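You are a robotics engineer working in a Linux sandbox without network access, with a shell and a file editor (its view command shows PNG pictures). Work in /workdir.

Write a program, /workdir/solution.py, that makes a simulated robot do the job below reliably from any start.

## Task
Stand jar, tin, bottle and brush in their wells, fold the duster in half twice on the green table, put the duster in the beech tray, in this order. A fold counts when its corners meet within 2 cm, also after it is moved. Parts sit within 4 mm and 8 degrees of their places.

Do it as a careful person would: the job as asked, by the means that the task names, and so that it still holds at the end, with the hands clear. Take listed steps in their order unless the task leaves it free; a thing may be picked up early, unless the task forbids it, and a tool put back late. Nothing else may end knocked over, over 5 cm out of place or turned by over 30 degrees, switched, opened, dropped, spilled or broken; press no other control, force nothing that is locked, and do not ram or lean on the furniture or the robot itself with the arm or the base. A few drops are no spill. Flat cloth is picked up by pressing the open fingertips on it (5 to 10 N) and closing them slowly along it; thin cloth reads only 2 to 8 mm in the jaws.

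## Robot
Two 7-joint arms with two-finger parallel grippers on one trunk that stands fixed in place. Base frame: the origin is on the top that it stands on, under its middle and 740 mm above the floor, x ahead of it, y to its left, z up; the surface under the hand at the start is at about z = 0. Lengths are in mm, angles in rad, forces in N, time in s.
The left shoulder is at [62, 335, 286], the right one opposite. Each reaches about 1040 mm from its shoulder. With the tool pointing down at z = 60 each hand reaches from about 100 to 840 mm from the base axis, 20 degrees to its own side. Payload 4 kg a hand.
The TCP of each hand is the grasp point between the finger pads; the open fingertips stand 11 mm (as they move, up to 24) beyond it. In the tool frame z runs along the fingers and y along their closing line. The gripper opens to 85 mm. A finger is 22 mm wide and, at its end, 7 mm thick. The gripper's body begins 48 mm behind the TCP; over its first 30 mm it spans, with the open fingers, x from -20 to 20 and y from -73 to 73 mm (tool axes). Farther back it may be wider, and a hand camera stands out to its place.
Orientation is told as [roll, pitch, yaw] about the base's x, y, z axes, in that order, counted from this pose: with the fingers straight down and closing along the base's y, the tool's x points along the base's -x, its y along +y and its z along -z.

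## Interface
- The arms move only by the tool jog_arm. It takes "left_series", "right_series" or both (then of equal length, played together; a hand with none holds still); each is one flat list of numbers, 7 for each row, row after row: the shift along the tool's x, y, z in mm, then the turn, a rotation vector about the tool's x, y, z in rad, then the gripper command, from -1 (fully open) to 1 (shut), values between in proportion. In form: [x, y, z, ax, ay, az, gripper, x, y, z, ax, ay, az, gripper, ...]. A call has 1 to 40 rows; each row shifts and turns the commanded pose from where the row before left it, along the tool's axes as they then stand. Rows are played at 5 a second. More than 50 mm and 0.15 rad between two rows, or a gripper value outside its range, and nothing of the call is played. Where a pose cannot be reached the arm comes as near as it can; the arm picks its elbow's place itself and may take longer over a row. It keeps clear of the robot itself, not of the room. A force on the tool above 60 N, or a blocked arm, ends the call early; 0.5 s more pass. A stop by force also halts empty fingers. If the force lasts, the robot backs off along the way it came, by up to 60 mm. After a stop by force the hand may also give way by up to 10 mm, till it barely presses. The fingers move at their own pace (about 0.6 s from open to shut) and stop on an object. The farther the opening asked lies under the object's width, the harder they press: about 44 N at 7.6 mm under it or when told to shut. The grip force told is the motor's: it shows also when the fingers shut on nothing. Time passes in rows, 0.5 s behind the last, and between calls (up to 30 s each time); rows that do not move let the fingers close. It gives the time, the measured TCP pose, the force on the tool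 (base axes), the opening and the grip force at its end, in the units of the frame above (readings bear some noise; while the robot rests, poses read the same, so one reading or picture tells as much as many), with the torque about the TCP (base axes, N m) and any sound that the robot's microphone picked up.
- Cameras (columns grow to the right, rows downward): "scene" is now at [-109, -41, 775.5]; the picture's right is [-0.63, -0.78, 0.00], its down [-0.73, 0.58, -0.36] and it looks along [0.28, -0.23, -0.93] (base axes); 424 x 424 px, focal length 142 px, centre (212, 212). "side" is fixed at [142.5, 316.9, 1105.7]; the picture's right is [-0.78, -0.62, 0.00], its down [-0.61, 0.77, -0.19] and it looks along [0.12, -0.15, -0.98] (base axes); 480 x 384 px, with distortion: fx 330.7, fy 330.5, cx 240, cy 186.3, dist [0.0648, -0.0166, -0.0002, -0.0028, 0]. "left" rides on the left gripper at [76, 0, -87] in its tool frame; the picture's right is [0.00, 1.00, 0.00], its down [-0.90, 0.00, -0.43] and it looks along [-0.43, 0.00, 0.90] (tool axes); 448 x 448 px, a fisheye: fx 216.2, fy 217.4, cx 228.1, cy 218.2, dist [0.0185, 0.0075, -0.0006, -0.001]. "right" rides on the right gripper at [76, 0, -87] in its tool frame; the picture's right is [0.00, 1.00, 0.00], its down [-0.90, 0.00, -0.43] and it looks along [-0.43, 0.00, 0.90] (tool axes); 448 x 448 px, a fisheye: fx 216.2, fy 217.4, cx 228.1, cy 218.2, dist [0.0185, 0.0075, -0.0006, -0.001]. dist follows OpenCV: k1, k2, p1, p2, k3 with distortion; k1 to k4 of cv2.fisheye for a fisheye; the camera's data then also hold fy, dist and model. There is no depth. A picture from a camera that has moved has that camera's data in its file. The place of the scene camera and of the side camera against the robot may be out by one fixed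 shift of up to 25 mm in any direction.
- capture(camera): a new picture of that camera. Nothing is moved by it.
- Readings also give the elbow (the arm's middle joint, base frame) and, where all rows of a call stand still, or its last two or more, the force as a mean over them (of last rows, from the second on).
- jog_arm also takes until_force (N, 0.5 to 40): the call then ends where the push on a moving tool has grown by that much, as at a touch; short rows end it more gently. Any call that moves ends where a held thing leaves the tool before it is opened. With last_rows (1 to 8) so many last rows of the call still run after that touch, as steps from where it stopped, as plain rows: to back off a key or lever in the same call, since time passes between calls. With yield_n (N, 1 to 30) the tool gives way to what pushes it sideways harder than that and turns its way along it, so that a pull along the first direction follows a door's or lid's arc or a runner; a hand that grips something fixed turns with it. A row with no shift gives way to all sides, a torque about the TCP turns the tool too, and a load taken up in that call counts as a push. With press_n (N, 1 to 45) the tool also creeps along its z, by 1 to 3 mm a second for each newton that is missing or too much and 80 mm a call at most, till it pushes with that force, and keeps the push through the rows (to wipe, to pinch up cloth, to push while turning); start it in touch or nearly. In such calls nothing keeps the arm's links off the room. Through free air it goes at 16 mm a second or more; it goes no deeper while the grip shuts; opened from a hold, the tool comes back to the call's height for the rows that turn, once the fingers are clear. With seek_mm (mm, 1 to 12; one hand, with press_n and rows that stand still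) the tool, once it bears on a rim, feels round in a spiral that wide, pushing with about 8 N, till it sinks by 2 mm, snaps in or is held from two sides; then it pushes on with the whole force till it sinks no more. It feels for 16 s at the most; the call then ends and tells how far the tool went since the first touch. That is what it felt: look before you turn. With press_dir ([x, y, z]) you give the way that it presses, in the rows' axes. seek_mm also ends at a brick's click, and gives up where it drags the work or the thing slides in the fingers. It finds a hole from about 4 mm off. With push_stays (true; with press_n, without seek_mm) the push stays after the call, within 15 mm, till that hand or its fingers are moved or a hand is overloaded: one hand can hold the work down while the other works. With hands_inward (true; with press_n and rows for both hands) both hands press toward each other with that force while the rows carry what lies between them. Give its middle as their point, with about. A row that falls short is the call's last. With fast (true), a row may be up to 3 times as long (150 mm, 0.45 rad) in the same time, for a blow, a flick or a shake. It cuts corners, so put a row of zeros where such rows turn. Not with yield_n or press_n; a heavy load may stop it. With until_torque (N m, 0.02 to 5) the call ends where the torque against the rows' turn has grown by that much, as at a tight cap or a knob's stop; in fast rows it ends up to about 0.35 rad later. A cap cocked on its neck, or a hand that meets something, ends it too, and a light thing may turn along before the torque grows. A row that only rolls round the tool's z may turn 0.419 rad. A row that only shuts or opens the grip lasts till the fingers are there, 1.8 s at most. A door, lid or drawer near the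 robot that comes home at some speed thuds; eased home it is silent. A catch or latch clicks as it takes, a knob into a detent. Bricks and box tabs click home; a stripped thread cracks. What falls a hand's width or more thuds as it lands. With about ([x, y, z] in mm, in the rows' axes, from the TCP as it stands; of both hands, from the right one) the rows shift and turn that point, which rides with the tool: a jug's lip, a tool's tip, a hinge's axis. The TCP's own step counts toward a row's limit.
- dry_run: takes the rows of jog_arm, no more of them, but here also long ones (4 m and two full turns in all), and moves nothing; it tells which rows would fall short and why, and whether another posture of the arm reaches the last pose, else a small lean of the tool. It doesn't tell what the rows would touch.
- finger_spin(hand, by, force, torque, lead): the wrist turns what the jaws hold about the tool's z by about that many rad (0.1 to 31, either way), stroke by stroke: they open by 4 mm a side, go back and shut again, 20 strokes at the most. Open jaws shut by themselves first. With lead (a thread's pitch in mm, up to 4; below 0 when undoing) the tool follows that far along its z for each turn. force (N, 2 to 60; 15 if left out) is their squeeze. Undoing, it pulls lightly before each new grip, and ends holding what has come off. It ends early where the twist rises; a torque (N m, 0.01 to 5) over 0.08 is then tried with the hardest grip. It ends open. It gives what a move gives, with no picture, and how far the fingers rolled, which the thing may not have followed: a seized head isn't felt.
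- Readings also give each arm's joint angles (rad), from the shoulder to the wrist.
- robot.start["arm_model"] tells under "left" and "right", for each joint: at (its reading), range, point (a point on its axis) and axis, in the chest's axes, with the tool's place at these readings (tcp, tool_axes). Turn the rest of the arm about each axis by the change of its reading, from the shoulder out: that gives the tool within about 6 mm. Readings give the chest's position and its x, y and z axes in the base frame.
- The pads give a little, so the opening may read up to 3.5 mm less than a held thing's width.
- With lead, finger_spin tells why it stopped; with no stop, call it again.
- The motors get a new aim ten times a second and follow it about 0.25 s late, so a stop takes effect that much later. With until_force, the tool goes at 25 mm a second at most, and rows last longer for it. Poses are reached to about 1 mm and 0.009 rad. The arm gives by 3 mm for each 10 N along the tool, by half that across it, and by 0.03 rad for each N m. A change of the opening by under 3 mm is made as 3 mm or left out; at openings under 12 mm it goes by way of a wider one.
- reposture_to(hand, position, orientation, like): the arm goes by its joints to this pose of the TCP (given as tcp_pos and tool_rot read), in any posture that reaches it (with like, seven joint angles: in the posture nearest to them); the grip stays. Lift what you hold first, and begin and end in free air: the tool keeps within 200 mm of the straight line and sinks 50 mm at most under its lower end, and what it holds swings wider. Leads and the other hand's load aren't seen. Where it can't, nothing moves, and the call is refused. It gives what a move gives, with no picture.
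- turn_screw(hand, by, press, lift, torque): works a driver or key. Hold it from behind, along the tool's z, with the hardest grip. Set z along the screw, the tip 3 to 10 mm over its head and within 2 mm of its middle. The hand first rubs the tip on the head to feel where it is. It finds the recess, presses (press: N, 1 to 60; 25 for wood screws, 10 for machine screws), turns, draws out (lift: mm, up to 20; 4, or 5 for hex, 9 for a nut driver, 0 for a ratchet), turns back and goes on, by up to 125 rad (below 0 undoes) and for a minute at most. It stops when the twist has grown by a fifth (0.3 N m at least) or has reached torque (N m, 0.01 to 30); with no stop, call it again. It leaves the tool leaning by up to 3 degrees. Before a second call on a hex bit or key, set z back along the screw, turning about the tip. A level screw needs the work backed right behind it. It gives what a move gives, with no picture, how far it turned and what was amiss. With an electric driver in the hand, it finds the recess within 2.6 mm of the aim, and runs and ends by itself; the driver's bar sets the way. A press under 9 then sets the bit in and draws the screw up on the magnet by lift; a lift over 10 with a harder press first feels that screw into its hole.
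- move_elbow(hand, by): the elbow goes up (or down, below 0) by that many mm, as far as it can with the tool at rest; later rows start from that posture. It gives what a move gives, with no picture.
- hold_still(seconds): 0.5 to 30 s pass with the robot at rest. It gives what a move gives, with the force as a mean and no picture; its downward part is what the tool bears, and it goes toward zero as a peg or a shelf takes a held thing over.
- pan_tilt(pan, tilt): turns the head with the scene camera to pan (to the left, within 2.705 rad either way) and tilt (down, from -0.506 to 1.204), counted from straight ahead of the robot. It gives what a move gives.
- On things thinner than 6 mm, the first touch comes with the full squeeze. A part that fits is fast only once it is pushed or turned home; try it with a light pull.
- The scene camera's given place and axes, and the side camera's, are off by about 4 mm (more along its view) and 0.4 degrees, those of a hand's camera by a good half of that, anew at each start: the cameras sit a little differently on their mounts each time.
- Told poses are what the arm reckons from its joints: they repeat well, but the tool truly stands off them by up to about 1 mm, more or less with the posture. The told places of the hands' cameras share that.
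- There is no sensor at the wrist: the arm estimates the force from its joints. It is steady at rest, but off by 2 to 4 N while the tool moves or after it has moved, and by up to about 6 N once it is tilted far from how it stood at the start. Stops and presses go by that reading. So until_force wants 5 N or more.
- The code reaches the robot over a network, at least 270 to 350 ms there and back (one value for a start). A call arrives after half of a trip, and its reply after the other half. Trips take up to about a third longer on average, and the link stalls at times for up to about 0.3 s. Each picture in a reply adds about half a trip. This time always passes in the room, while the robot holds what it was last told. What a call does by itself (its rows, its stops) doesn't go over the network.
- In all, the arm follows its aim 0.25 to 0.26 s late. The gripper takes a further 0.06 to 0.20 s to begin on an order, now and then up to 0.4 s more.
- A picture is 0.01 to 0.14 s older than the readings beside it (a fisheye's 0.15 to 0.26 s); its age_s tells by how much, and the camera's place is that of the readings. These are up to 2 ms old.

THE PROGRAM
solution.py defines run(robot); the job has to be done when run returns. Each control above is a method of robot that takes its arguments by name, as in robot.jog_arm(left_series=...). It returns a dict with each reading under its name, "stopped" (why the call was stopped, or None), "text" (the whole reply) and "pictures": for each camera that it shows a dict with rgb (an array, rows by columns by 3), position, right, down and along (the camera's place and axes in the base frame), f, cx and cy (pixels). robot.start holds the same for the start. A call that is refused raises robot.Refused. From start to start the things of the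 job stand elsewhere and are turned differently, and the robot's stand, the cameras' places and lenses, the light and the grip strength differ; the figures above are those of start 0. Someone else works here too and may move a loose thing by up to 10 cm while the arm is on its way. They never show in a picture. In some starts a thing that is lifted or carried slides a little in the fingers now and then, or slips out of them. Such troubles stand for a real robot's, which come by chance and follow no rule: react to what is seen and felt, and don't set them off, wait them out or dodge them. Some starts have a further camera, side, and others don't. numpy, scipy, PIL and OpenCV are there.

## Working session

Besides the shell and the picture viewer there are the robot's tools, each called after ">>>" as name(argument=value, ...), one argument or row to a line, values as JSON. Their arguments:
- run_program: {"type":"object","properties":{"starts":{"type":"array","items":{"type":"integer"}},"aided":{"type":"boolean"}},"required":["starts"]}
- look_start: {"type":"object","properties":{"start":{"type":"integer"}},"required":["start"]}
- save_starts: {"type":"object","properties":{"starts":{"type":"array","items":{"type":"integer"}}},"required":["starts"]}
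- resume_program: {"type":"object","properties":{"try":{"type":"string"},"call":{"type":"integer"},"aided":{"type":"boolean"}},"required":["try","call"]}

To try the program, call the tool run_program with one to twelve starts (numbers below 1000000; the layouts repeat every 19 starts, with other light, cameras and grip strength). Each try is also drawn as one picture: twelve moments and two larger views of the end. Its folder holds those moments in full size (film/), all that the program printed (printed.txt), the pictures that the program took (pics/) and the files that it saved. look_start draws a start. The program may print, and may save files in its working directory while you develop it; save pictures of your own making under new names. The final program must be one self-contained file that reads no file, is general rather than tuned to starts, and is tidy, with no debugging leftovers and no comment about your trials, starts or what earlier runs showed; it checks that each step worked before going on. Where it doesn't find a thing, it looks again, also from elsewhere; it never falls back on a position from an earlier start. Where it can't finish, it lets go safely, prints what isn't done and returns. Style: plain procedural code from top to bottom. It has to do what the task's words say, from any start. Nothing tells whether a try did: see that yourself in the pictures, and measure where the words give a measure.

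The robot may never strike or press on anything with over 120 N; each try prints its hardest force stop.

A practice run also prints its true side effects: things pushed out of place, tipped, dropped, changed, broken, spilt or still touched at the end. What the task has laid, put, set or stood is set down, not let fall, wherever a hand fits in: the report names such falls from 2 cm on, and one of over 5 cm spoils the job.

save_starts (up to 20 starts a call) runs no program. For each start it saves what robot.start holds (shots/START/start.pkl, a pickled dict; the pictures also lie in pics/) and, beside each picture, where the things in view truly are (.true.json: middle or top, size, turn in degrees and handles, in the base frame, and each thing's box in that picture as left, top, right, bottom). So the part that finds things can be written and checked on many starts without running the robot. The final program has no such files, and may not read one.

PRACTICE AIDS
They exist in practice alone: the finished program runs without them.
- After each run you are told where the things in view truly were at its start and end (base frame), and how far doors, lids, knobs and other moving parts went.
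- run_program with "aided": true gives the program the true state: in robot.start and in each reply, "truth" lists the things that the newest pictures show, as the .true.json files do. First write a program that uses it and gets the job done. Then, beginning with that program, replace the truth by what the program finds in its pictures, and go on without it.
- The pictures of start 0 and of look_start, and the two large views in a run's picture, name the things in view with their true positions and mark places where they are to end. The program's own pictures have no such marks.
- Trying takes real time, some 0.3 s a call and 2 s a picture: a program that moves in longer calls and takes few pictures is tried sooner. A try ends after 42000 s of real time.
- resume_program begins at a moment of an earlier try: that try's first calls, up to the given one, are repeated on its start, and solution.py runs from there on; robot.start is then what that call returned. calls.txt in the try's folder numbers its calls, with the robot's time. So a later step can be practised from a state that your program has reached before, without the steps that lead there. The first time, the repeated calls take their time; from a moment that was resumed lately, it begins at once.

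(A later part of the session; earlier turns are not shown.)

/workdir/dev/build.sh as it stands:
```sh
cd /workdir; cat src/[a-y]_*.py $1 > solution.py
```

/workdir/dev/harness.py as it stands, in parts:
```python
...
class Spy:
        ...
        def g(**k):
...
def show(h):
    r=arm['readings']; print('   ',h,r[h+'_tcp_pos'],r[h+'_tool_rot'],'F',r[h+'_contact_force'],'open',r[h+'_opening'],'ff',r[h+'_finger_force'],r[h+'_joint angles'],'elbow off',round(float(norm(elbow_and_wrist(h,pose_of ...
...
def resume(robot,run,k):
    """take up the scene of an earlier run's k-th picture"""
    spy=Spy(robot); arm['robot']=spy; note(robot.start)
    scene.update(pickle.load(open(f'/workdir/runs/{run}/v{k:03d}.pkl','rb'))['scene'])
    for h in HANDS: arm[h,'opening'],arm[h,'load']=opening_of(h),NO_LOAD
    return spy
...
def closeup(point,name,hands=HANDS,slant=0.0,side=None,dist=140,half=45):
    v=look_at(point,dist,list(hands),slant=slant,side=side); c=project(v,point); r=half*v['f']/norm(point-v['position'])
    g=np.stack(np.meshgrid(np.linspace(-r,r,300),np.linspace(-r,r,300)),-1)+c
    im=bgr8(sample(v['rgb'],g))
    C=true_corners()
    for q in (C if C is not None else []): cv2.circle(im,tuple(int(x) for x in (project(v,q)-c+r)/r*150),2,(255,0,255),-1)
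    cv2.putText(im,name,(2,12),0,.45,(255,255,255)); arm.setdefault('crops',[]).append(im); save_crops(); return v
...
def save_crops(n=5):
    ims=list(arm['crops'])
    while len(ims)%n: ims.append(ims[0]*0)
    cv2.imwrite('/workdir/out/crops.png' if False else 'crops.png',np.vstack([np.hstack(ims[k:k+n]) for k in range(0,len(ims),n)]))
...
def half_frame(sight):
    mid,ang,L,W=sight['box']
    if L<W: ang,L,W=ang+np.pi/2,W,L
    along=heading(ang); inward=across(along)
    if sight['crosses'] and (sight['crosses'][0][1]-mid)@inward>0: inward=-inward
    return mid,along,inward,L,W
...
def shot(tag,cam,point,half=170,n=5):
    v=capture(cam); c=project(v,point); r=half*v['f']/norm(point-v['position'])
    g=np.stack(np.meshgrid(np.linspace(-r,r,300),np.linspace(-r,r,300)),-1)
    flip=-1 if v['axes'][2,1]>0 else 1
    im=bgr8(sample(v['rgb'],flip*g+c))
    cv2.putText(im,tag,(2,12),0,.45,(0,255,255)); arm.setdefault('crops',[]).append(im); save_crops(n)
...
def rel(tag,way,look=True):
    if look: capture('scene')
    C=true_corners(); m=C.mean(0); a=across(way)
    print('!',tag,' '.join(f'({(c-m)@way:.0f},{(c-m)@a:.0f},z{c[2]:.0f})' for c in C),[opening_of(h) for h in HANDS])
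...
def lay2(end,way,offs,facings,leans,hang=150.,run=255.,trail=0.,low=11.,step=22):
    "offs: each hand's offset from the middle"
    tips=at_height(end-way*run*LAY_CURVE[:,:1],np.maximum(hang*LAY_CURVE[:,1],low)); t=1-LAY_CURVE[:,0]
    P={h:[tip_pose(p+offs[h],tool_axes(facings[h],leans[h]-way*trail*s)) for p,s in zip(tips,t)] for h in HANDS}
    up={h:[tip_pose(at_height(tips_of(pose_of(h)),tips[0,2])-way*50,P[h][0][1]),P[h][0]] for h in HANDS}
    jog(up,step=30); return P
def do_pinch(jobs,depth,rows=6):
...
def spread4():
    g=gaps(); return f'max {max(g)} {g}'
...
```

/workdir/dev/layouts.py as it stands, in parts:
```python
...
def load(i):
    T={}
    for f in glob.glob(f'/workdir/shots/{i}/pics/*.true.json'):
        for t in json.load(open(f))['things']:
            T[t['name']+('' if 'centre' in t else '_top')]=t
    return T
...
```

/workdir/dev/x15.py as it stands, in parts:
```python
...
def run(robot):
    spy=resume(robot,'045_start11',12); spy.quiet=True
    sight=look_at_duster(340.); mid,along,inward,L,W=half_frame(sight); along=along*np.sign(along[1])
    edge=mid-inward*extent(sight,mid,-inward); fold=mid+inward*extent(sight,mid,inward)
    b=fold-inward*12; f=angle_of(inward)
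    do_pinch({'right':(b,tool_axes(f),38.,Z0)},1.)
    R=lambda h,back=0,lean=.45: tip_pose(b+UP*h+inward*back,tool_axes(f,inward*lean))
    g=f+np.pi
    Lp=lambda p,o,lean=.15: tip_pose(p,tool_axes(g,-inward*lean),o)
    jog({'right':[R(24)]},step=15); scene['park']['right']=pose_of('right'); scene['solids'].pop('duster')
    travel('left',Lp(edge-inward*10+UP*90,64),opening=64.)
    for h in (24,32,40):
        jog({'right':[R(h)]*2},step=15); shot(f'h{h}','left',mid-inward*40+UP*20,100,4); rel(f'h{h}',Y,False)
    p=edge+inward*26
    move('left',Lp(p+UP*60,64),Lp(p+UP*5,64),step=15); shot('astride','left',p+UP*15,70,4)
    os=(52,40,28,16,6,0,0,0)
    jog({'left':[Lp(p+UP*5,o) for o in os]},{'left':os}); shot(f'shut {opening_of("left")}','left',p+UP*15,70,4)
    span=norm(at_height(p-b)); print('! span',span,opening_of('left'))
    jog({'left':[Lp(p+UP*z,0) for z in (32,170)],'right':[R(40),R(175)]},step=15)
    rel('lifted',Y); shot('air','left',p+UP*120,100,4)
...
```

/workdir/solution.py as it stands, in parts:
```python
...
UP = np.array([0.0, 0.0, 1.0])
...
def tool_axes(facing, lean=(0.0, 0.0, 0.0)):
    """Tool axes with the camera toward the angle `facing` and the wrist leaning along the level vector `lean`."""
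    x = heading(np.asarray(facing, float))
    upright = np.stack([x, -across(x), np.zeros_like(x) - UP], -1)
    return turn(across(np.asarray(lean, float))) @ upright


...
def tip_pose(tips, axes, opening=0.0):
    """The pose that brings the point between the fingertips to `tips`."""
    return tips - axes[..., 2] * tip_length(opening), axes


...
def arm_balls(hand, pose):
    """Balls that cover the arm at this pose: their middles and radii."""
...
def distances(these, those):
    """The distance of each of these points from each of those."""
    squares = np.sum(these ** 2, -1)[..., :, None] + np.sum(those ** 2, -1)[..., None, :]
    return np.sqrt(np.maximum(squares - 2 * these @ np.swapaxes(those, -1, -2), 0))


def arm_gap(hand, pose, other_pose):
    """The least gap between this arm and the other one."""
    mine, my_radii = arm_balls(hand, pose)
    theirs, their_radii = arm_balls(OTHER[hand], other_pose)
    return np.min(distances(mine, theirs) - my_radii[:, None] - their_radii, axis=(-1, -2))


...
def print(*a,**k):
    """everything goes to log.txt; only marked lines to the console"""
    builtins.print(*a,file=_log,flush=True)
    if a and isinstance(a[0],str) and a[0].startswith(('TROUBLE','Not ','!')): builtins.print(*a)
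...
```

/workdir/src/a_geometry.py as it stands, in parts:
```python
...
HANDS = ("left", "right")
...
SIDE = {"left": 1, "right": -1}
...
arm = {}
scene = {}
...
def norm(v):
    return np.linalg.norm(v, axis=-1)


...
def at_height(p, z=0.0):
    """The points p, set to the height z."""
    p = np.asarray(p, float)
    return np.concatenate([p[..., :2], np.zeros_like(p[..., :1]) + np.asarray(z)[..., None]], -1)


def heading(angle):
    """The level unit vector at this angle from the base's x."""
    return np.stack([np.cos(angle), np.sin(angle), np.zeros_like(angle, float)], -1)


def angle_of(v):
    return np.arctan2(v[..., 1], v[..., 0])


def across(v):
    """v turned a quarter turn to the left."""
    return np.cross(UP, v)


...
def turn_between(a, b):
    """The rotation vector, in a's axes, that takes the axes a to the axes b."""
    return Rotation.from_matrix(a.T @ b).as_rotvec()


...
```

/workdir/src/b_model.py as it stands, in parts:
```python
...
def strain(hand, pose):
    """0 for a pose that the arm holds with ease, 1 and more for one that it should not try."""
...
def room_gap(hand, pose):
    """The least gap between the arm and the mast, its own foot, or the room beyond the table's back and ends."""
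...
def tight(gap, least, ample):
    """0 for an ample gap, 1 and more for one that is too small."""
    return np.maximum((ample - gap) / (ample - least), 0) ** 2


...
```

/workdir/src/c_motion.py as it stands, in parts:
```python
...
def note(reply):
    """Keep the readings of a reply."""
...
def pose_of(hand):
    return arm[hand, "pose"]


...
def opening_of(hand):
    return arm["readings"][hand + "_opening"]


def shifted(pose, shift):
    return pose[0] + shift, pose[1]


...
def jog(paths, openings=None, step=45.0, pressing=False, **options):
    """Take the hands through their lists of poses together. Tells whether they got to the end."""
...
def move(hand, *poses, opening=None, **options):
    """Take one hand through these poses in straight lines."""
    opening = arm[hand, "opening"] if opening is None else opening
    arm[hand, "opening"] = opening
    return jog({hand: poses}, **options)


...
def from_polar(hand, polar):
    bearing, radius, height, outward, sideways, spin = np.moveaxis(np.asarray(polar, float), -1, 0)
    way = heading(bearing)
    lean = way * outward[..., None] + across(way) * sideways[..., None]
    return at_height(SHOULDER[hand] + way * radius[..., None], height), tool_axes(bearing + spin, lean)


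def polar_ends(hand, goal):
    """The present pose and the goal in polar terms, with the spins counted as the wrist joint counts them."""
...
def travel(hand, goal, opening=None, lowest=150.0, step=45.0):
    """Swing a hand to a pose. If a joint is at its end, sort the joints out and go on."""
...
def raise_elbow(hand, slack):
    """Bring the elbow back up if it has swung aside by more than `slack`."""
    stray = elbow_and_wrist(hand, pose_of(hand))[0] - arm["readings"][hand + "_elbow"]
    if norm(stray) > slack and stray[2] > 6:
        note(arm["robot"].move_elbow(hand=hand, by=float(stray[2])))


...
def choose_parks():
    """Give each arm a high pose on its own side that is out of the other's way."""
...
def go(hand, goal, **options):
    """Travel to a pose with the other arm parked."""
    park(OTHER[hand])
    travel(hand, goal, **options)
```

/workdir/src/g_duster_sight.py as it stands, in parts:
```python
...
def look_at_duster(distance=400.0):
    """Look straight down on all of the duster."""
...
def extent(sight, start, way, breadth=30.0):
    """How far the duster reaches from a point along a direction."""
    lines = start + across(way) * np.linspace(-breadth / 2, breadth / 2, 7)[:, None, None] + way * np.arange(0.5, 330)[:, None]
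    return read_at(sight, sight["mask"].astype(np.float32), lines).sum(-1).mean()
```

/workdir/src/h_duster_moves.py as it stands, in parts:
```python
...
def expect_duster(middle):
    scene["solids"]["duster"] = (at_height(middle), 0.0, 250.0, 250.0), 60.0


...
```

>>> resume_program(
  try="045_start11",
  call=185,
  aided=true,
)

```text
start 11: the program crashed; ended at 570 s after 16 calls; force stops 0; side effects: flannel is still touched; picture: runs/051_start11/film.png
truly, at the start (base frame, mm): oak holder middle [202.0, 147.0, 14.0], turned -98.0 degrees; beeswax jar middle [367.0, 343.0, 27.0], turned -50.0 degrees; polish tin middle [367.0, 101.0, 43.0], turned 75.0 degrees; oil bottle middle [447.0, 40.0, 15.0], turned -172.0 degrees; stubby brush middle [394.0, 178.0, 53.0], turned -104.0 degrees; duster middle [140.0, 775.0, 23.0], its own corners [[94.0, 778.0, 1.0], [145.0, 854.0, 5.0], [211.0, 844.0, 2.0], [98.0, 695.0, 4.0]], 17% lying open; green table top [115.0, 260.0, 0.0], turned 90.0 degrees; beech tray top [399.0, 795.0, 4.0], turned 92.0 degrees; polish board middle [389.0, 184.0, 4.0], turned 94.0 degrees; beech tray middle [399.0, 795.0, 13.0], turned 92.0 degrees
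truly, at the end (base frame, mm): oak holder middle [203.0, 147.0, 14.0], turned -98.0 degrees; beeswax jar middle [212.0, 215.0, 35.0], turned 76.0 degrees; polish tin middle [205.0, 161.0, 43.0], turned 111.0 degrees; oil bottle middle [198.0, 112.0, 50.0], turned 174.0 degrees; stubby brush middle [192.0, 69.0, 53.0], turned -82.0 degrees; duster middle [380.0, -144.0, 8.0], its own corners [[317.0, -302.0, 1.0], [315.0, -287.0, 2.0], [310.0, 4.0, 10.0], [314.0, 9.0, 1.0]], 46% lying open; green table top [115.0, 260.0, 0.0], turned 90.0 degrees; beech tray top [399.0, 795.0, 4.0], turned 92.0 degrees; polish board middle [389.0, 184.0, 4.0], turned 94.0 degrees
! pinch ['right'] [1.9] [1.9]
Traceback (most recent call last):
  File "solution.py", line 2070, in run
    travel('left',Lp(edge-inward*10+UP*90,64),opening=64.)
    ~~~~~~^^^^^^^^^^^^^^^^^^^^^^^^^^^^^^^^^^^^^^^^^^^^^^^^
  File "solution.py", line 404, in travel
    raise Trouble(f"the {hand} hand cannot get there")
<run_path>.Trouble: the left hand cannot get there
```

View /workdir/runs/051_start11/crops.png

```text
The path /workdir/runs/051_start11/crops.png does not exist. Please provide a valid path.
```

```bash
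cd /workdir; grep -v '^!' runs/051_start11/log.txt | cut -c1-250 | tail -14; grep -v '^!' runs/050_start11/log.txt | cut -c1-220 | head; cat > /tmp/g.py <<'EOF'
import sys; sys.path.insert(0,'/workdir')
from solution import *
import builtins
X=np.eye(3)[0]
b=np.array([439.,-144,0]); edge=np.array([288.,-144,0])
for h,lr,ll in ((60,.6,.3),(24,.45,.15),(24,.6,.3),(24,.6,.15)):
  R=tip_pose(b+UP*h,tool_axes(0,X*lr))
  builtins.print(h,lr,ll,[round(float(arm_gap('left',tip_pose(p,tool_axes(np.pi,-X*ll),64),R))) for p in (edge-X*10+UP*90,edge+X*26+UP*60,edge+X*26+UP*5)])
EOF
cd /tmp; python g.py
```

```text
sight v001 t=529 area 0.53 whole True [(1.02, [315.0, -275.0]), (1.02, [314.0, -10.0])]
   true [[298.0, -302.0, 1.0], [292.0, -297.0, 1.0], [290.0, 14.0, 10.0], [297.0, 11.0, 1.0]] 0.53 gaps [8, 316, 311, 313, 308, 12]
   [10] jog_arm t=551.5 ['left hand out of reach, approached as far as the arm can: row 31 (row 31: the arm would meet the other arm; short by 26.0 mm and 0.087 rad)']
sort left [0.59, 0.206, 0.342, 1.948, -0.335, 0.267, 1.316]
sorted left [0.297, 0.206, -0.012, 1.937, 0.012, 0.255, 0.988]
   [13] jog_arm t=561.5 ['left hand out of reach, approached as far as the arm can: row 9 (row 9: the arm would meet the other arm; short by 9.0 mm and 0.035 rad)']
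sort left [0.328, 0.209, -0.075, 1.939, 0.07, 0.248, 0.941]
sorted left [0.375, 0.206, -0.017, 1.939, 0.003, 0.25, 1.005]
   [16] jog_arm t=569.9 ['left hand out of reach, approached as far as the arm can: row 8 (row 8: the arm would meet the other arm; short by 10.0 mm and 0.052 rad)']
sight v001 t=529 area 0.53 whole True [(1.02, [315.0, -275.0]), (1.02, [314.0, -10.0])]
   true [[298.0, -302.0, 1.0], [292.0, -297.0, 1.0], [290.0, 14.0, 10.0], [297.0, 11.0, 1.0]] 0.53 gaps [8, 316, 311, 313, 308, 12]
   [10] jog_arm t=552.1 ['left hand out of reach, approached as far as the arm can: row 32 (row 32: the arm would meet the other arm; short by 19.0 mm and 0.07 rad)']
   [11] jog_arm t=553.2 ['left hand out of reach, approached as far as the arm can: row 1 (row 1: the arm would meet the other arm; short by 37.0 mm and 0.0 rad)']
sort left [1.075, 0.517, 0.171, 1.66, 0.22, 0.902, 1.475]
sorted left [0.38, 0.206, -0.019, 1.939, -0.012, 0.248, 1.016]
   [24] jog_arm t=582.9 ['left hand out of reach, approached as far as the arm can: row 12 (row 12: the arm would meet the other arm; short by 14.0 mm and 0.0 rad)']
   [27] jog_arm t=585.1 ['left hand out of reach, approached as far as the arm can: row 1 (row 1: the arm would meet the other arm; short by 18.0 mm and 0.0 rad)']
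   [28] jog_arm t=586.2 ['left hand out of reach, approached as far as the arm can: row 1 (row 1: the arm would meet the other arm; short by 16.0 mm and 0.0 rad)']
   [30] jog_arm t=588.0 ['left hand out of reach, approached as far as the arm can: row 1 (row 1: the arm would meet the other arm; short by 25.0 mm and 0.0 rad)']
60 0.6 0.3 [45, 40, 59]
24 0.45 0.15 [24, 34, 65]
24 0.6 0.3 [45, 36, 53]
24 0.6 0.15 [24, 24, 49]
```

```bash
cd /workdir; cat > dev/x16.py <<'EOF'
import json
def long_rows(hand,poses,opening):
    rows=[]; now=pose_of(hand)
    for p in poses:
        rows+=[*((p[0]-now[0])@now[1]),*turn_between(now[1],p[1]),np.clip(1-opening/42.5,-1,1)]; now=p
    return [float(v) for v in rows]
def run(robot):
    spy=resume(robot,'045_start11',12); spy.quiet=True; note(robot.start); scene['solids']={'duster':((np.array([140.,775,0]),0,200,200),60)}
    for h in HANDS: travel(h,(np.array([430.,SIDE[h]*230,260]),tool_axes(SIDE[h]*.6)),lowest=250.); raise_elbow(h,30)
    rng=np.random.default_rng(1); out=[]
    while len(out)<260:
        c=np.array([rng.uniform(250,620),rng.uniform(-280,280),rng.uniform(20,200)]); u=heading(np.pi/2+rng.uniform(-1.7,1.7))
        kind=rng.choice(4,p=[.55,.15,.15,.15]); spin={h:0. if kind==0 else (np.pi/2*rng.choice([-1,1]) if kind==1 and rng.random()<.5 else np.pi*(kind-2==(h=='left'))*(kind>1)) for h in HANDS}
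        tr=across(u)*rng.choice([0,rng.uniform(-.5,.5)]); dz=rng.choice([0,rng.uniform(-70,70)]); op={h:rng.choice([0.,0,40,64]) for h in HANDS}
        ax={h:tool_axes(angle_of(u*SIDE[h])+spin[h],u*SIDE[h]*rng.choice([0,rng.uniform(0,.6)])+tr) for h in HANDS}
        P=lambda h,s: tip_pose(c+u*SIDE[h]*s/2+UP*dz*SIDE[h]/2,ax[h],op[h])
        spans=np.arange(400,0,-8.); g=np.array([arm_gap('left',P('left',s),P('right',s)) for s in spans])
        if g[0]<110: continue
        k=int(np.argmax(g<110)); spans=spans[k:k+26]
        if max(max(strain(h,P(h,s)),tight(room_gap(h,P(h,s)),15,60)) for h in HANDS for s in spans[[0,-1]])>.6: continue
        paths={}
        for h in HANDS:
            a,b=polar_ends(h,P(h,spans[0]+60)); paths[h]=list(zip(*from_polar(h,np.linspace(a,b,9)[1:])))+[P(h,s) for s in spans]
        if min(arm_gap('left',a,b) for a,b in zip(paths['left'][:9],paths['right'][:9]))<90: continue
        try: r=robot.dry_run(**{h+'_series':long_rows(h,paths[h],op[h]) for h in HANDS})
        except robot.Refused as e: print('refused',e); continue
        if len(out)<2: print('!',r['text'][:600],[k for k in r])
        out.append(dict(paths=paths,op=op,text=r['text'],spans=spans))
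    pickle.dump(out,open('dry.pkl','wb'))
EOF
sh dev/build.sh "dev/harness.py dev/x16.py"; python -c "import solution"
```

```text
(no output)
```

>>> run_program(
  starts=[11],
)

```text
start 11: the program ran to its end; ended at 123 s after 263 calls; force stops 0; side effects: none; picture: runs/052_start11/film.png
truly, at the start (base frame, mm): oak holder middle [202.0, 147.0, 14.0], turned -98.0 degrees; beeswax jar middle [367.0, 343.0, 27.0], turned -50.0 degrees; polish tin middle [367.0, 101.0, 43.0], turned 75.0 degrees; oil bottle middle [447.0, 40.0, 15.0], turned -172.0 degrees; stubby brush middle [394.0, 178.0, 53.0], turned -104.0 degrees; duster middle [140.0, 775.0, 23.0], its own corners [[94.0, 778.0, 1.0], [145.0, 854.0, 5.0], [211.0, 844.0, 2.0], [98.0, 695.0, 4.0]], 17% lying open; green table top [115.0, 260.0, 0.0], turned 90.0 degrees; beech tray top [399.0, 795.0, 4.0], turned 92.0 degrees; polish board middle [389.0, 184.0, 4.0], turned 94.0 degrees; beech tray middle [399.0, 795.0, 13.0], turned 92.0 degrees
truly, at the end (base frame, mm): oak holder middle [202.0, 147.0, 14.0], turned -98.0 degrees; beeswax jar middle [367.0, 343.0, 27.0], turned -50.0 degrees; polish tin middle [367.0, 101.0, 43.0], turned 75.0 degrees; oil bottle middle [447.0, 40.0, 15.0], turned -172.0 degrees; stubby brush middle [394.0, 178.0, 53.0], turned -104.0 degrees; duster middle [140.0, 775.0, 23.0], its own corners [[94.0, 778.0, 1.0], [145.0, 854.0, 5.0], [211.0, 844.0, 2.0], [98.0, 695.0, 4.0]], 17% lying open; green table top [115.0, 260.0, 0.0], turned 90.0 degrees; beech tray top [399.0, 795.0, 4.0], turned 92.0 degrees; polish board middle [389.0, 184.0, 4.0], turned 94.0 degrees
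! left hand would fall short: row 28 (row 28: the arm would meet the other arm; short by 4.0 mm and 0.0 rad; another posture of the arm reaches the last pose) ['stopped', 'text', 'left hand would fall short', 'pictures']
! left hand would fall short: row 28 (row 28: the arm would meet the other arm; short by 4.0 mm and 0.0 rad; another posture of the arm reaches the last pose) ['stopped', 'text', 'left hand would fall short', 'pictures']
```

```bash
cd /tmp; cat > g.py <<'EOF'
import sys,re,pickle; sys.path.insert(0,'/workdir')
import solution as S
from solution import *
from builtins import print
import collections
D=pickle.load(open('/workdir/runs/052_start11/dry.pkl','rb'))
print(collections.Counter(re.sub(r'[\d.]+','N',d['text'])[:110] for d in D).most_common(8))
R=[]
for d in D:
    m=re.search(r'row (\d+): the arm would meet the other arm',d['text'])
    if not m: continue
    k=int(m[1])-1; a,b=d['paths']['left'][k],d['paths']['right'][k]
    A,ra=arm_balls('left',a); B,rb=arm_balls('right',b); G=distances(A,B)-ra[:,None]-rb; i,j=np.unravel_index(G.argmin(),G.shape)
    R.append((round(float(G.min())),k,min(i,j),max(i,j)))
R=np.array(R); print(len(R),np.percentile(R[:,0],[0,5,25,50,75,90,95,100]))
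for key in sorted({tuple(r[2:]) for r in R}):
    v=R[(R[:,2:]==key).all(1)]; print([int(x) for x in key],len(v),np.sort(v[:,0]).tolist()[::max(1,len(v)//8)], v[:,0].max())
EOF
python g.py
```

```text
[('every row is in reach', 244), ('left hand would fall short: row N (row N: the arm would meet the other arm; short by N mm and N rad; another p', 11), ('right hand would fall short: row N (row N: the arm would meet the other arm; short by N mm and N rad; another ', 4), ('left hand would fall short: row N (row N: the arm would meet the other arm; short by N mm and N rad; no clear ', 1)]
16 [-54.   -49.5  -38.   -35.   -29.5  -24.   -23.25 -21.  ]
[14, 16] 1 [-30] -30
[14, 19] 1 [-21] -21
[15, 16] 6 [-41, -41, -37, -37, -35, -35] -35
[15, 17] 1 [-54] -54
[15, 19] 1 [-35] -35
[15, 21] 1 [-30] -30
[16, 19] 1 [-28] -28
[19, 19] 3 [-32, -24, -24] -24
[20, 20] 1 [-48] -48
```

```bash
cd /tmp; cat >> g.py <<'EOF'
M=[]
for d in D:
    if 'every row' in d['text']:
        M.append(min(arm_gap('left',a,b) for a,b in zip(d['paths']['left'],d['paths']['right'])))
print(np.percentile(M,[0,5,25,50,75,95,100]).round())
print([d['text'][:150] for d in D if 'every' not in d['text']][:6]); print([len(d['spans']) for d in D][:20])
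EOF
python g.py | tail -3; grep -h "would meet" /workdir/runs/*/log.txt | wc -l; sed -n 1,20p /workdir/runs/051_start11/calls.txt | head -3; tail -18 /workdir/runs/051_start11/calls.txt
```

```text
[-72. -67. -53. -44. -36.   3.  64.]
['left hand would fall short: row 28 (row 28: the arm would meet the other arm; short by 4.0 mm and 0.0 rad; another posture of the arm reaches the last', 'left hand would fall short: row 28 (row 28: the arm would meet the other arm; short by 4.0 mm and 0.0 rad; another posture of the arm reaches the last', 'right hand would fall short: row 34 (row 34: the arm would meet the other arm; short by 4.0 mm and 0.0 rad; another posture of the arm reaches the las', 'left hand would fall short: row 30 (row 30: the arm would meet the other arm; short by 4.0 mm and 0.0 rad; another posture of the arm reaches the last', 'left hand would fall short: row 32 (row 32: the arm would meet the other arm; short by 4.0 mm and 0.0 rad; another posture of the arm reaches the last', 'right hand would fall short: row 28 (row 28: the arm would meet the other arm; short by 4.0 mm and 0.0 rad; another posture of the arm reaches the las']
[26, 26, 26, 21, 25, 17, 26, 26, 21, 26, 26, 26, 21, 26, 25, 26, 20, 26, 17, 26]
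360
1 8.5 s reposture_to
2 16.1 s reposture_to
3 21.3 s jog_arm
184 526.8 s jog_arm
185 527.2 s capture
186 528.6 s jog_arm
187 529.0 s capture
188 531.8 s jog_arm
189 534.6 s move_elbow
190 535.9 s jog_arm
191 537.6 s jog_arm
192 540.9 s jog_arm
193 542.4 s jog_arm
194 544.3 s jog_arm
195 551.5 s jog_arm
196 555.6 s jog_arm
197 557.9 s reposture_to
198 561.5 s jog_arm
199 565.2 s jog_arm
200 566.5 s reposture_to
201 569.9 s jog_arm
```

View /workdir/runs/051_start11/film.png

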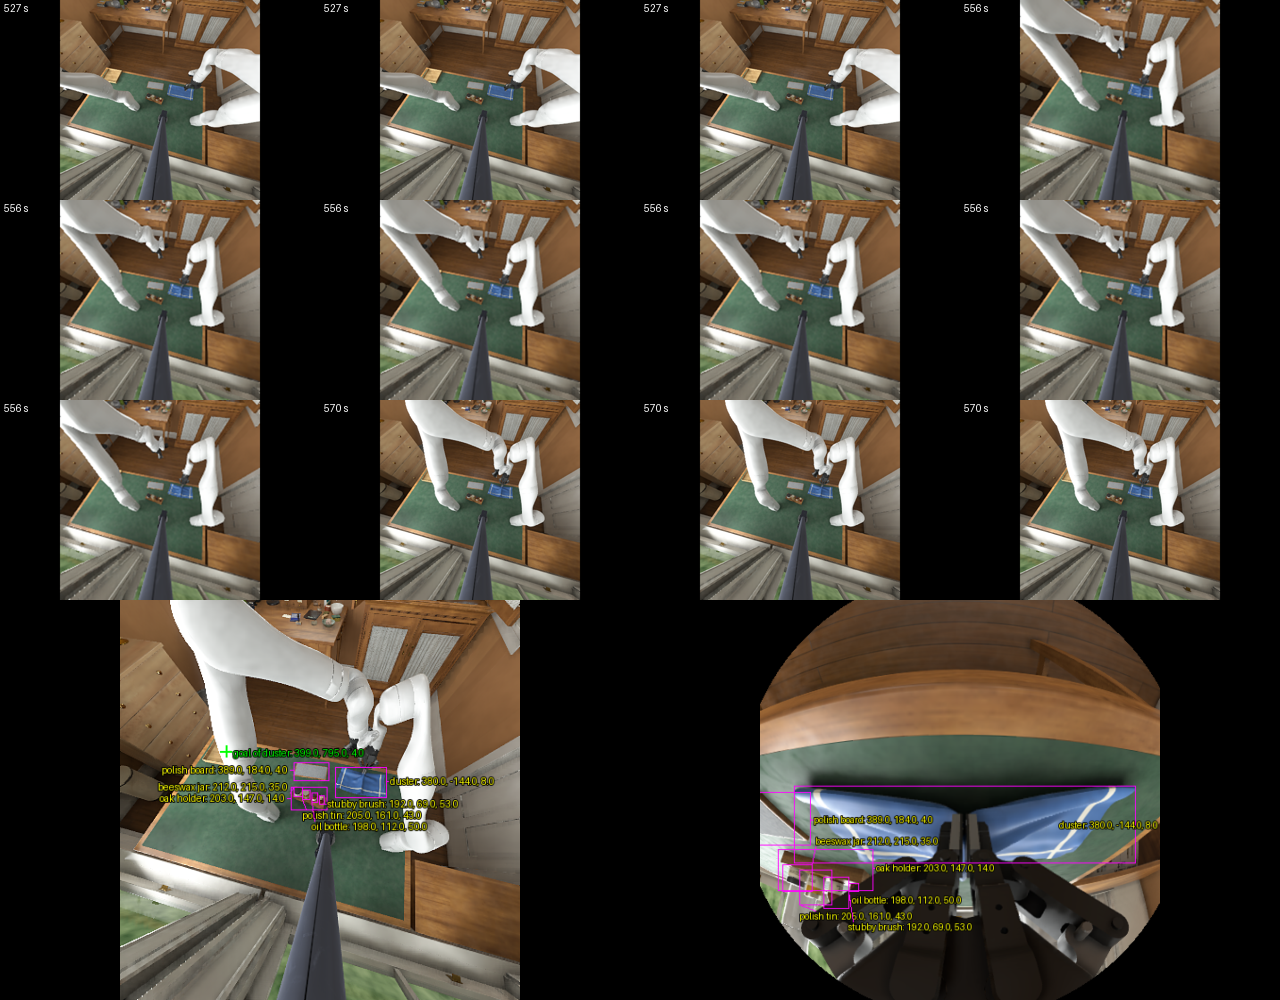

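```bash
cd /workdir; python - <<'EOF'
s=open('dev/x15.py').read()
s=s.replace("""    do_pinch({'right':(b,tool_axes(f),38.,Z0)},1.)
""","")
s=s.replace("""    jog({'right':[R(24)]},step=15); scene['park']['right']=pose_of('right'); scene['solids'].pop('duster')
    travel('left',Lp(edge-inward*10+UP*90,64),opening=64.)
""","""    scene['solids'].pop('duster'); go('left',Lp(edge-inward*70+UP*90,64),opening=64.); raise_elbow('left',40); scene['park']['left']=pose_of('left')
    do_pinch({'right':(b,tool_axes(f),38.,Z0)},1.)
    jog({'right':[R(24)]},step=15); raise_elbow('right',40); show('left'); show('right')
    move('left',Lp(edge-inward*10+UP*90,64))
""")
open('dev/x15.py','w').write(s)
EOF
sh dev/build.sh "dev/harness.py dev/x15.py"; python -c "import solution"
```

```text
(no output)
```

>>> resume_program(
  try="045_start11",
  call=185,
  aided=true,
)

```text
start 11: the program ran to its end; ended at 635 s after 46 calls; force stops 0; side effects: none; picture: runs/053_start11/film.png
truly, at the start (base frame, mm): oak holder middle [202.0, 147.0, 14.0], turned -98.0 degrees; beeswax jar middle [367.0, 343.0, 27.0], turned -50.0 degrees; polish tin middle [367.0, 101.0, 43.0], turned 75.0 degrees; oil bottle middle [447.0, 40.0, 15.0], turned -172.0 degrees; stubby brush middle [394.0, 178.0, 53.0], turned -104.0 degrees; duster middle [140.0, 775.0, 23.0], its own corners [[94.0, 778.0, 1.0], [145.0, 854.0, 5.0], [211.0, 844.0, 2.0], [98.0, 695.0, 4.0]], 17% lying open; green table top [115.0, 260.0, 0.0], turned 90.0 degrees; beech tray top [399.0, 795.0, 4.0], turned 92.0 degrees; polish board middle [389.0, 184.0, 4.0], turned 94.0 degrees; beech tray middle [399.0, 795.0, 13.0], turned 92.0 degrees
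truly, at the end (base frame, mm): oak holder middle [203.0, 147.0, 14.0], turned -98.0 degrees; beeswax jar middle [212.0, 215.0, 35.0], turned 76.0 degrees; polish tin middle [205.0, 161.0, 43.0], turned 111.0 degrees; oil bottle middle [198.0, 112.0, 50.0], turned 174.0 degrees; stubby brush middle [192.0, 69.0, 53.0], turned -82.0 degrees; duster middle [368.0, -149.0, 8.0], its own corners [[260.0, -92.0, 1.0], [303.0, -65.0, 1.0], [335.0, -57.0, 1.0], [314.0, -72.0, 4.0]], 30% lying open; green table top [115.0, 260.0, 0.0], turned 90.0 degrees; beech tray top [399.0, 795.0, 4.0], turned 92.0 degrees; polish board middle [389.0, 184.0, 4.0], turned 94.0 degrees
! pinch ['right'] [2.3] [2.3]
! h24 (-154,-4,z1) (-145,-1,z2) (150,5,z9) (149,-1,z1) [63.5, 2.3]
! h32 (-150,-4,z1) (-142,-2,z2) (146,6,z9) (146,-0,z1) [63.5, 2.3]
! h40 (-148,-4,z1) (-139,-2,z2) (144,6,z9) (143,-0,z1) [63.5, 2.3]
! span 123.85713958740234 3.4
! lifted (-26,-28,z1) (-4,6,z26) (24,14,z23) (6,8,z20) [3.4, 2.3]
! laid 0 {} (-36,-16,z1) (6,6,z1) (22,12,z1) (8,-3,z4) [3.0, 1.9]
!   max 64 [47, 64, 17, 46, 10, 21] None
! laid 6 {} (-37,-22,z1) (4,6,z1) (27,18,z1) (7,-2,z3) [3.0, 1.9]
!   max 75 [50, 75, 26, 48, 9, 28] None
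! laid 6 {'trail': -0.4} (-44,-20,z1) (3,7,z1) (31,14,z1) (11,-0,z4) [3.0, 1.9]
!   max 82 [54, 82, 29, 59, 11, 25] None
! released (-43,-20,z1) (0,6,z1) (32,14,z1) (11,-0,z4) [20.1, 20.1]
!   max 83 [51, 83, 33, 58, 13, 26]
```

View /workdir/runs/053_start11/crops.png

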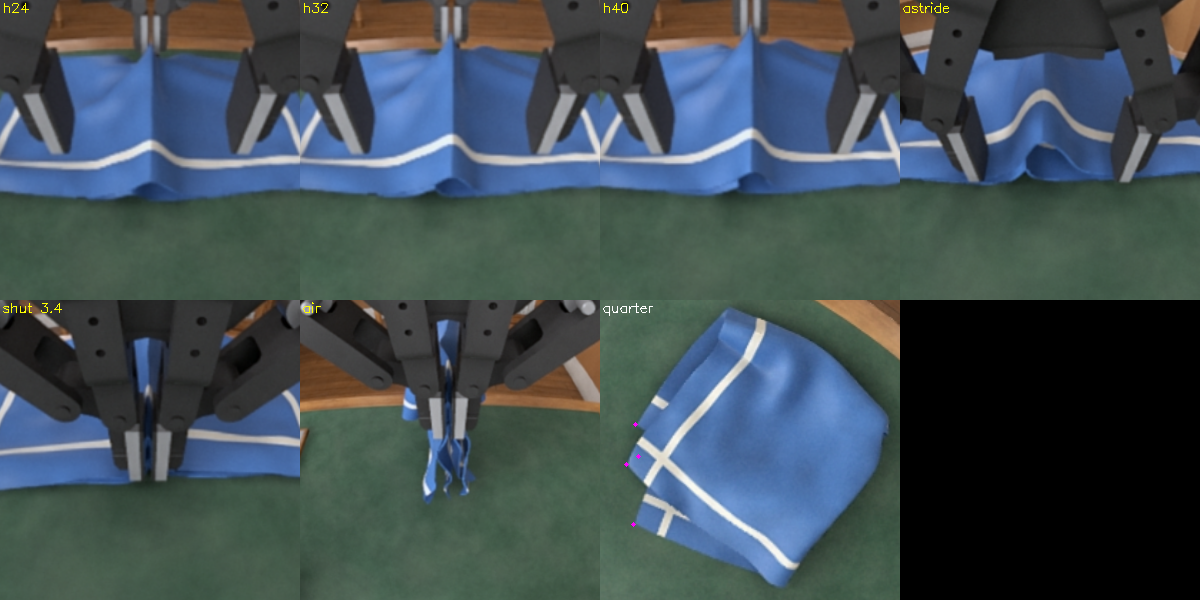

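```bash
cd /workdir; cat > dev/x15.py <<'EOF'
X,Y=np.eye(3)[:2]; Z0=np.zeros(3)
H,LEAN,ZP,INSET=54,.45,10,24
def run(robot):
    spy=resume(robot,'045_start11',12); spy.quiet=True
    sight=look_at_duster(340.); mid,along,inward,L,W=half_frame(sight); along=along*np.sign(along[1])
    edge=mid-inward*extent(sight,mid,-inward); fold=mid+inward*extent(sight,mid,inward)
    b=fold-inward*12; f=angle_of(inward)
    R=lambda h,lean=LEAN: tip_pose(b+UP*h,tool_axes(f,inward*lean))
    g=f+np.pi
    Lp=lambda p,o,lean=.15: tip_pose(p,tool_axes(g,-inward*lean),o)
    scene['solids'].pop('duster'); go('left',Lp(edge-inward*70+UP*90,64),opening=64.); raise_elbow('left',40); scene['park']['left']=pose_of('left')
    do_pinch({'right':(b,tool_axes(f),38.,Z0)},1.)
    jog({'right':[R(H-8)]},step=15); raise_elbow('right',40)
    move('left',Lp(edge-inward*10+UP*90,64))
    for h in (H-8,H):
        jog({'right':[R(h)]*2},step=15); shot(f'h{h}','left',mid-inward*40+UP*20,100,4); rel(f'h{h}',Y,False)
    p=edge+inward*INSET
    move('left',Lp(p+UP*70,64),Lp(p+UP*ZP,64),step=15); shot('astride','left',p+UP*25,70,4)
    os=(52,40,28,16,6,0,0,0)
    jog({'left':[Lp(p+UP*ZP,o) for o in os[:4]]},{'left':os[:4]}); shot(f'shut {opening_of("left")}','left',p+UP*25,70,4)
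    jog({'left':[Lp(p+UP*ZP,o) for o in os[4:]]},{'left':os[4:]}); shot(f'shut {opening_of("left")}','left',p+UP*25,70,4)
    span=norm(at_height(p-b)); print('! span',round(span),opening_of('left'))
    jog({'left':[Lp(p+UP*z,0) for z in (H-10,185)],'right':[R(H),R(195)]},step=15)
    rel('lifted',Y); shot('air','left',p+UP*140,100,4)
    c=(p+b)/2
    jog({h:[tip_pose(c+heading(a+(h=='left')*np.pi)*span/2+UP*185,tool_axes(a+(h=='left')*np.pi,heading(a+(h=='left')*np.pi)*.33)) for a in np.linspace(0,-np.pi/2,7)] for h in HANDS},step=15)
    end=np.array([470.,-150,0]); F={'left':np.pi/2,'right':-np.pi/2}; Ln={'left':Y*.3,'right':-Y*.3}
    offs={'left':Y*span/2,'right':-Y*span/2}
    for kw in (dict(),dict(trail=-.6)):
        P=lay2(end,X,offs,F,Ln,hang=140.,run=230.,low=14.,**kw)
        jog({h:P[h][1:] for h in HANDS},step=22); rel(f'laid {kw}',X); print('!  ',spread4(),arm['readings']['stopped'])
    for h in HANDS: arm[h,'opening']=20.
    jog({h:[pose_of(h)]*3 for h in HANDS})
    jog({h:[shifted(pose_of(h),-pose_of(h)[1][:,2]*d) for d in (10,30,100)] for h in HANDS}); rel('released',X); print('!  ',spread4())
    choose_parks(); expect_duster(end-X*75); s=look_at_duster(340.); closeup(s['box'][0],'quarter',dist=250,half=120); save_crops(4)
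EOF
sh dev/build.sh "dev/harness.py dev/x15.py"; python -c "import solution"
```

```text
(no output)
```

>>> resume_program(
  try="045_start11",
  call=185,
  aided=true,
)

```text
start 11: the program ran to its end; ended at 631 s after 43 calls; force stops 0; side effects: none; picture: runs/054_start11/film.png
truly, at the start (base frame, mm): oak holder middle [202.0, 147.0, 14.0], turned -98.0 degrees; beeswax jar middle [367.0, 343.0, 27.0], turned -50.0 degrees; polish tin middle [367.0, 101.0, 43.0], turned 75.0 degrees; oil bottle middle [447.0, 40.0, 15.0], turned -172.0 degrees; stubby brush middle [394.0, 178.0, 53.0], turned -104.0 degrees; duster middle [140.0, 775.0, 23.0], its own corners [[94.0, 778.0, 1.0], [145.0, 854.0, 5.0], [211.0, 844.0, 2.0], [98.0, 695.0, 4.0]], 17% lying open; green table top [115.0, 260.0, 0.0], turned 90.0 degrees; beech tray top [399.0, 795.0, 4.0], turned 92.0 degrees; polish board middle [389.0, 184.0, 4.0], turned 94.0 degrees; beech tray middle [399.0, 795.0, 13.0], turned 92.0 degrees
truly, at the end (base frame, mm): oak holder middle [203.0, 147.0, 14.0], turned -98.0 degrees; beeswax jar middle [212.0, 215.0, 35.0], turned 76.0 degrees; polish tin middle [205.0, 161.0, 43.0], turned 111.0 degrees; oil bottle middle [198.0, 112.0, 50.0], turned 174.0 degrees; stubby brush middle [192.0, 69.0, 53.0], turned -82.0 degrees; duster middle [376.0, -133.0, 10.0], its own corners [[278.0, -64.0, 1.0], [311.0, -51.0, 1.0], [335.0, -53.0, 1.0], [316.0, -87.0, 1.0]], 28% lying open; green table top [115.0, 260.0, 0.0], turned 90.0 degrees; beech tray top [399.0, 795.0, 4.0], turned 92.0 degrees; polish board middle [389.0, 184.0, 4.0], turned 94.0 degrees
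! pinch ['right'] [2.3] [2.3]
! h46 (-145,-3,z1) (-133,-2,z3) (139,6,z8) (140,-0,z1) [63.5, 2.3]
! h54 (-142,-4,z1) (-130,-2,z3) (135,6,z8) (136,0,z1) [63.5, 2.3]
! span 126 6.1
! lifted (-9,-19,z1) (-7,-6,z40) (15,19,z43) (0,6,z33) [3.4, 2.3]
! laid {} (-34,1,z1) (2,4,z1) (30,8,z2) (0,-12,z1) [4.2, 1.9]
!   max 64 [36, 64, 28, 36, 16, 36] None
! laid {'trail': -0.6} (-34,5,z1) (8,6,z13) (24,12,z1) (1,-24,z1) [4.2, 1.9]
!   max 58 [44, 58, 21, 45, 33, 43] None
! released (-32,-0,z1) (1,13,z1) (25,11,z1) (6,-23,z1) [20.1, 20.1]
!   max 58 [35, 58, 24, 44, 36, 39]
```

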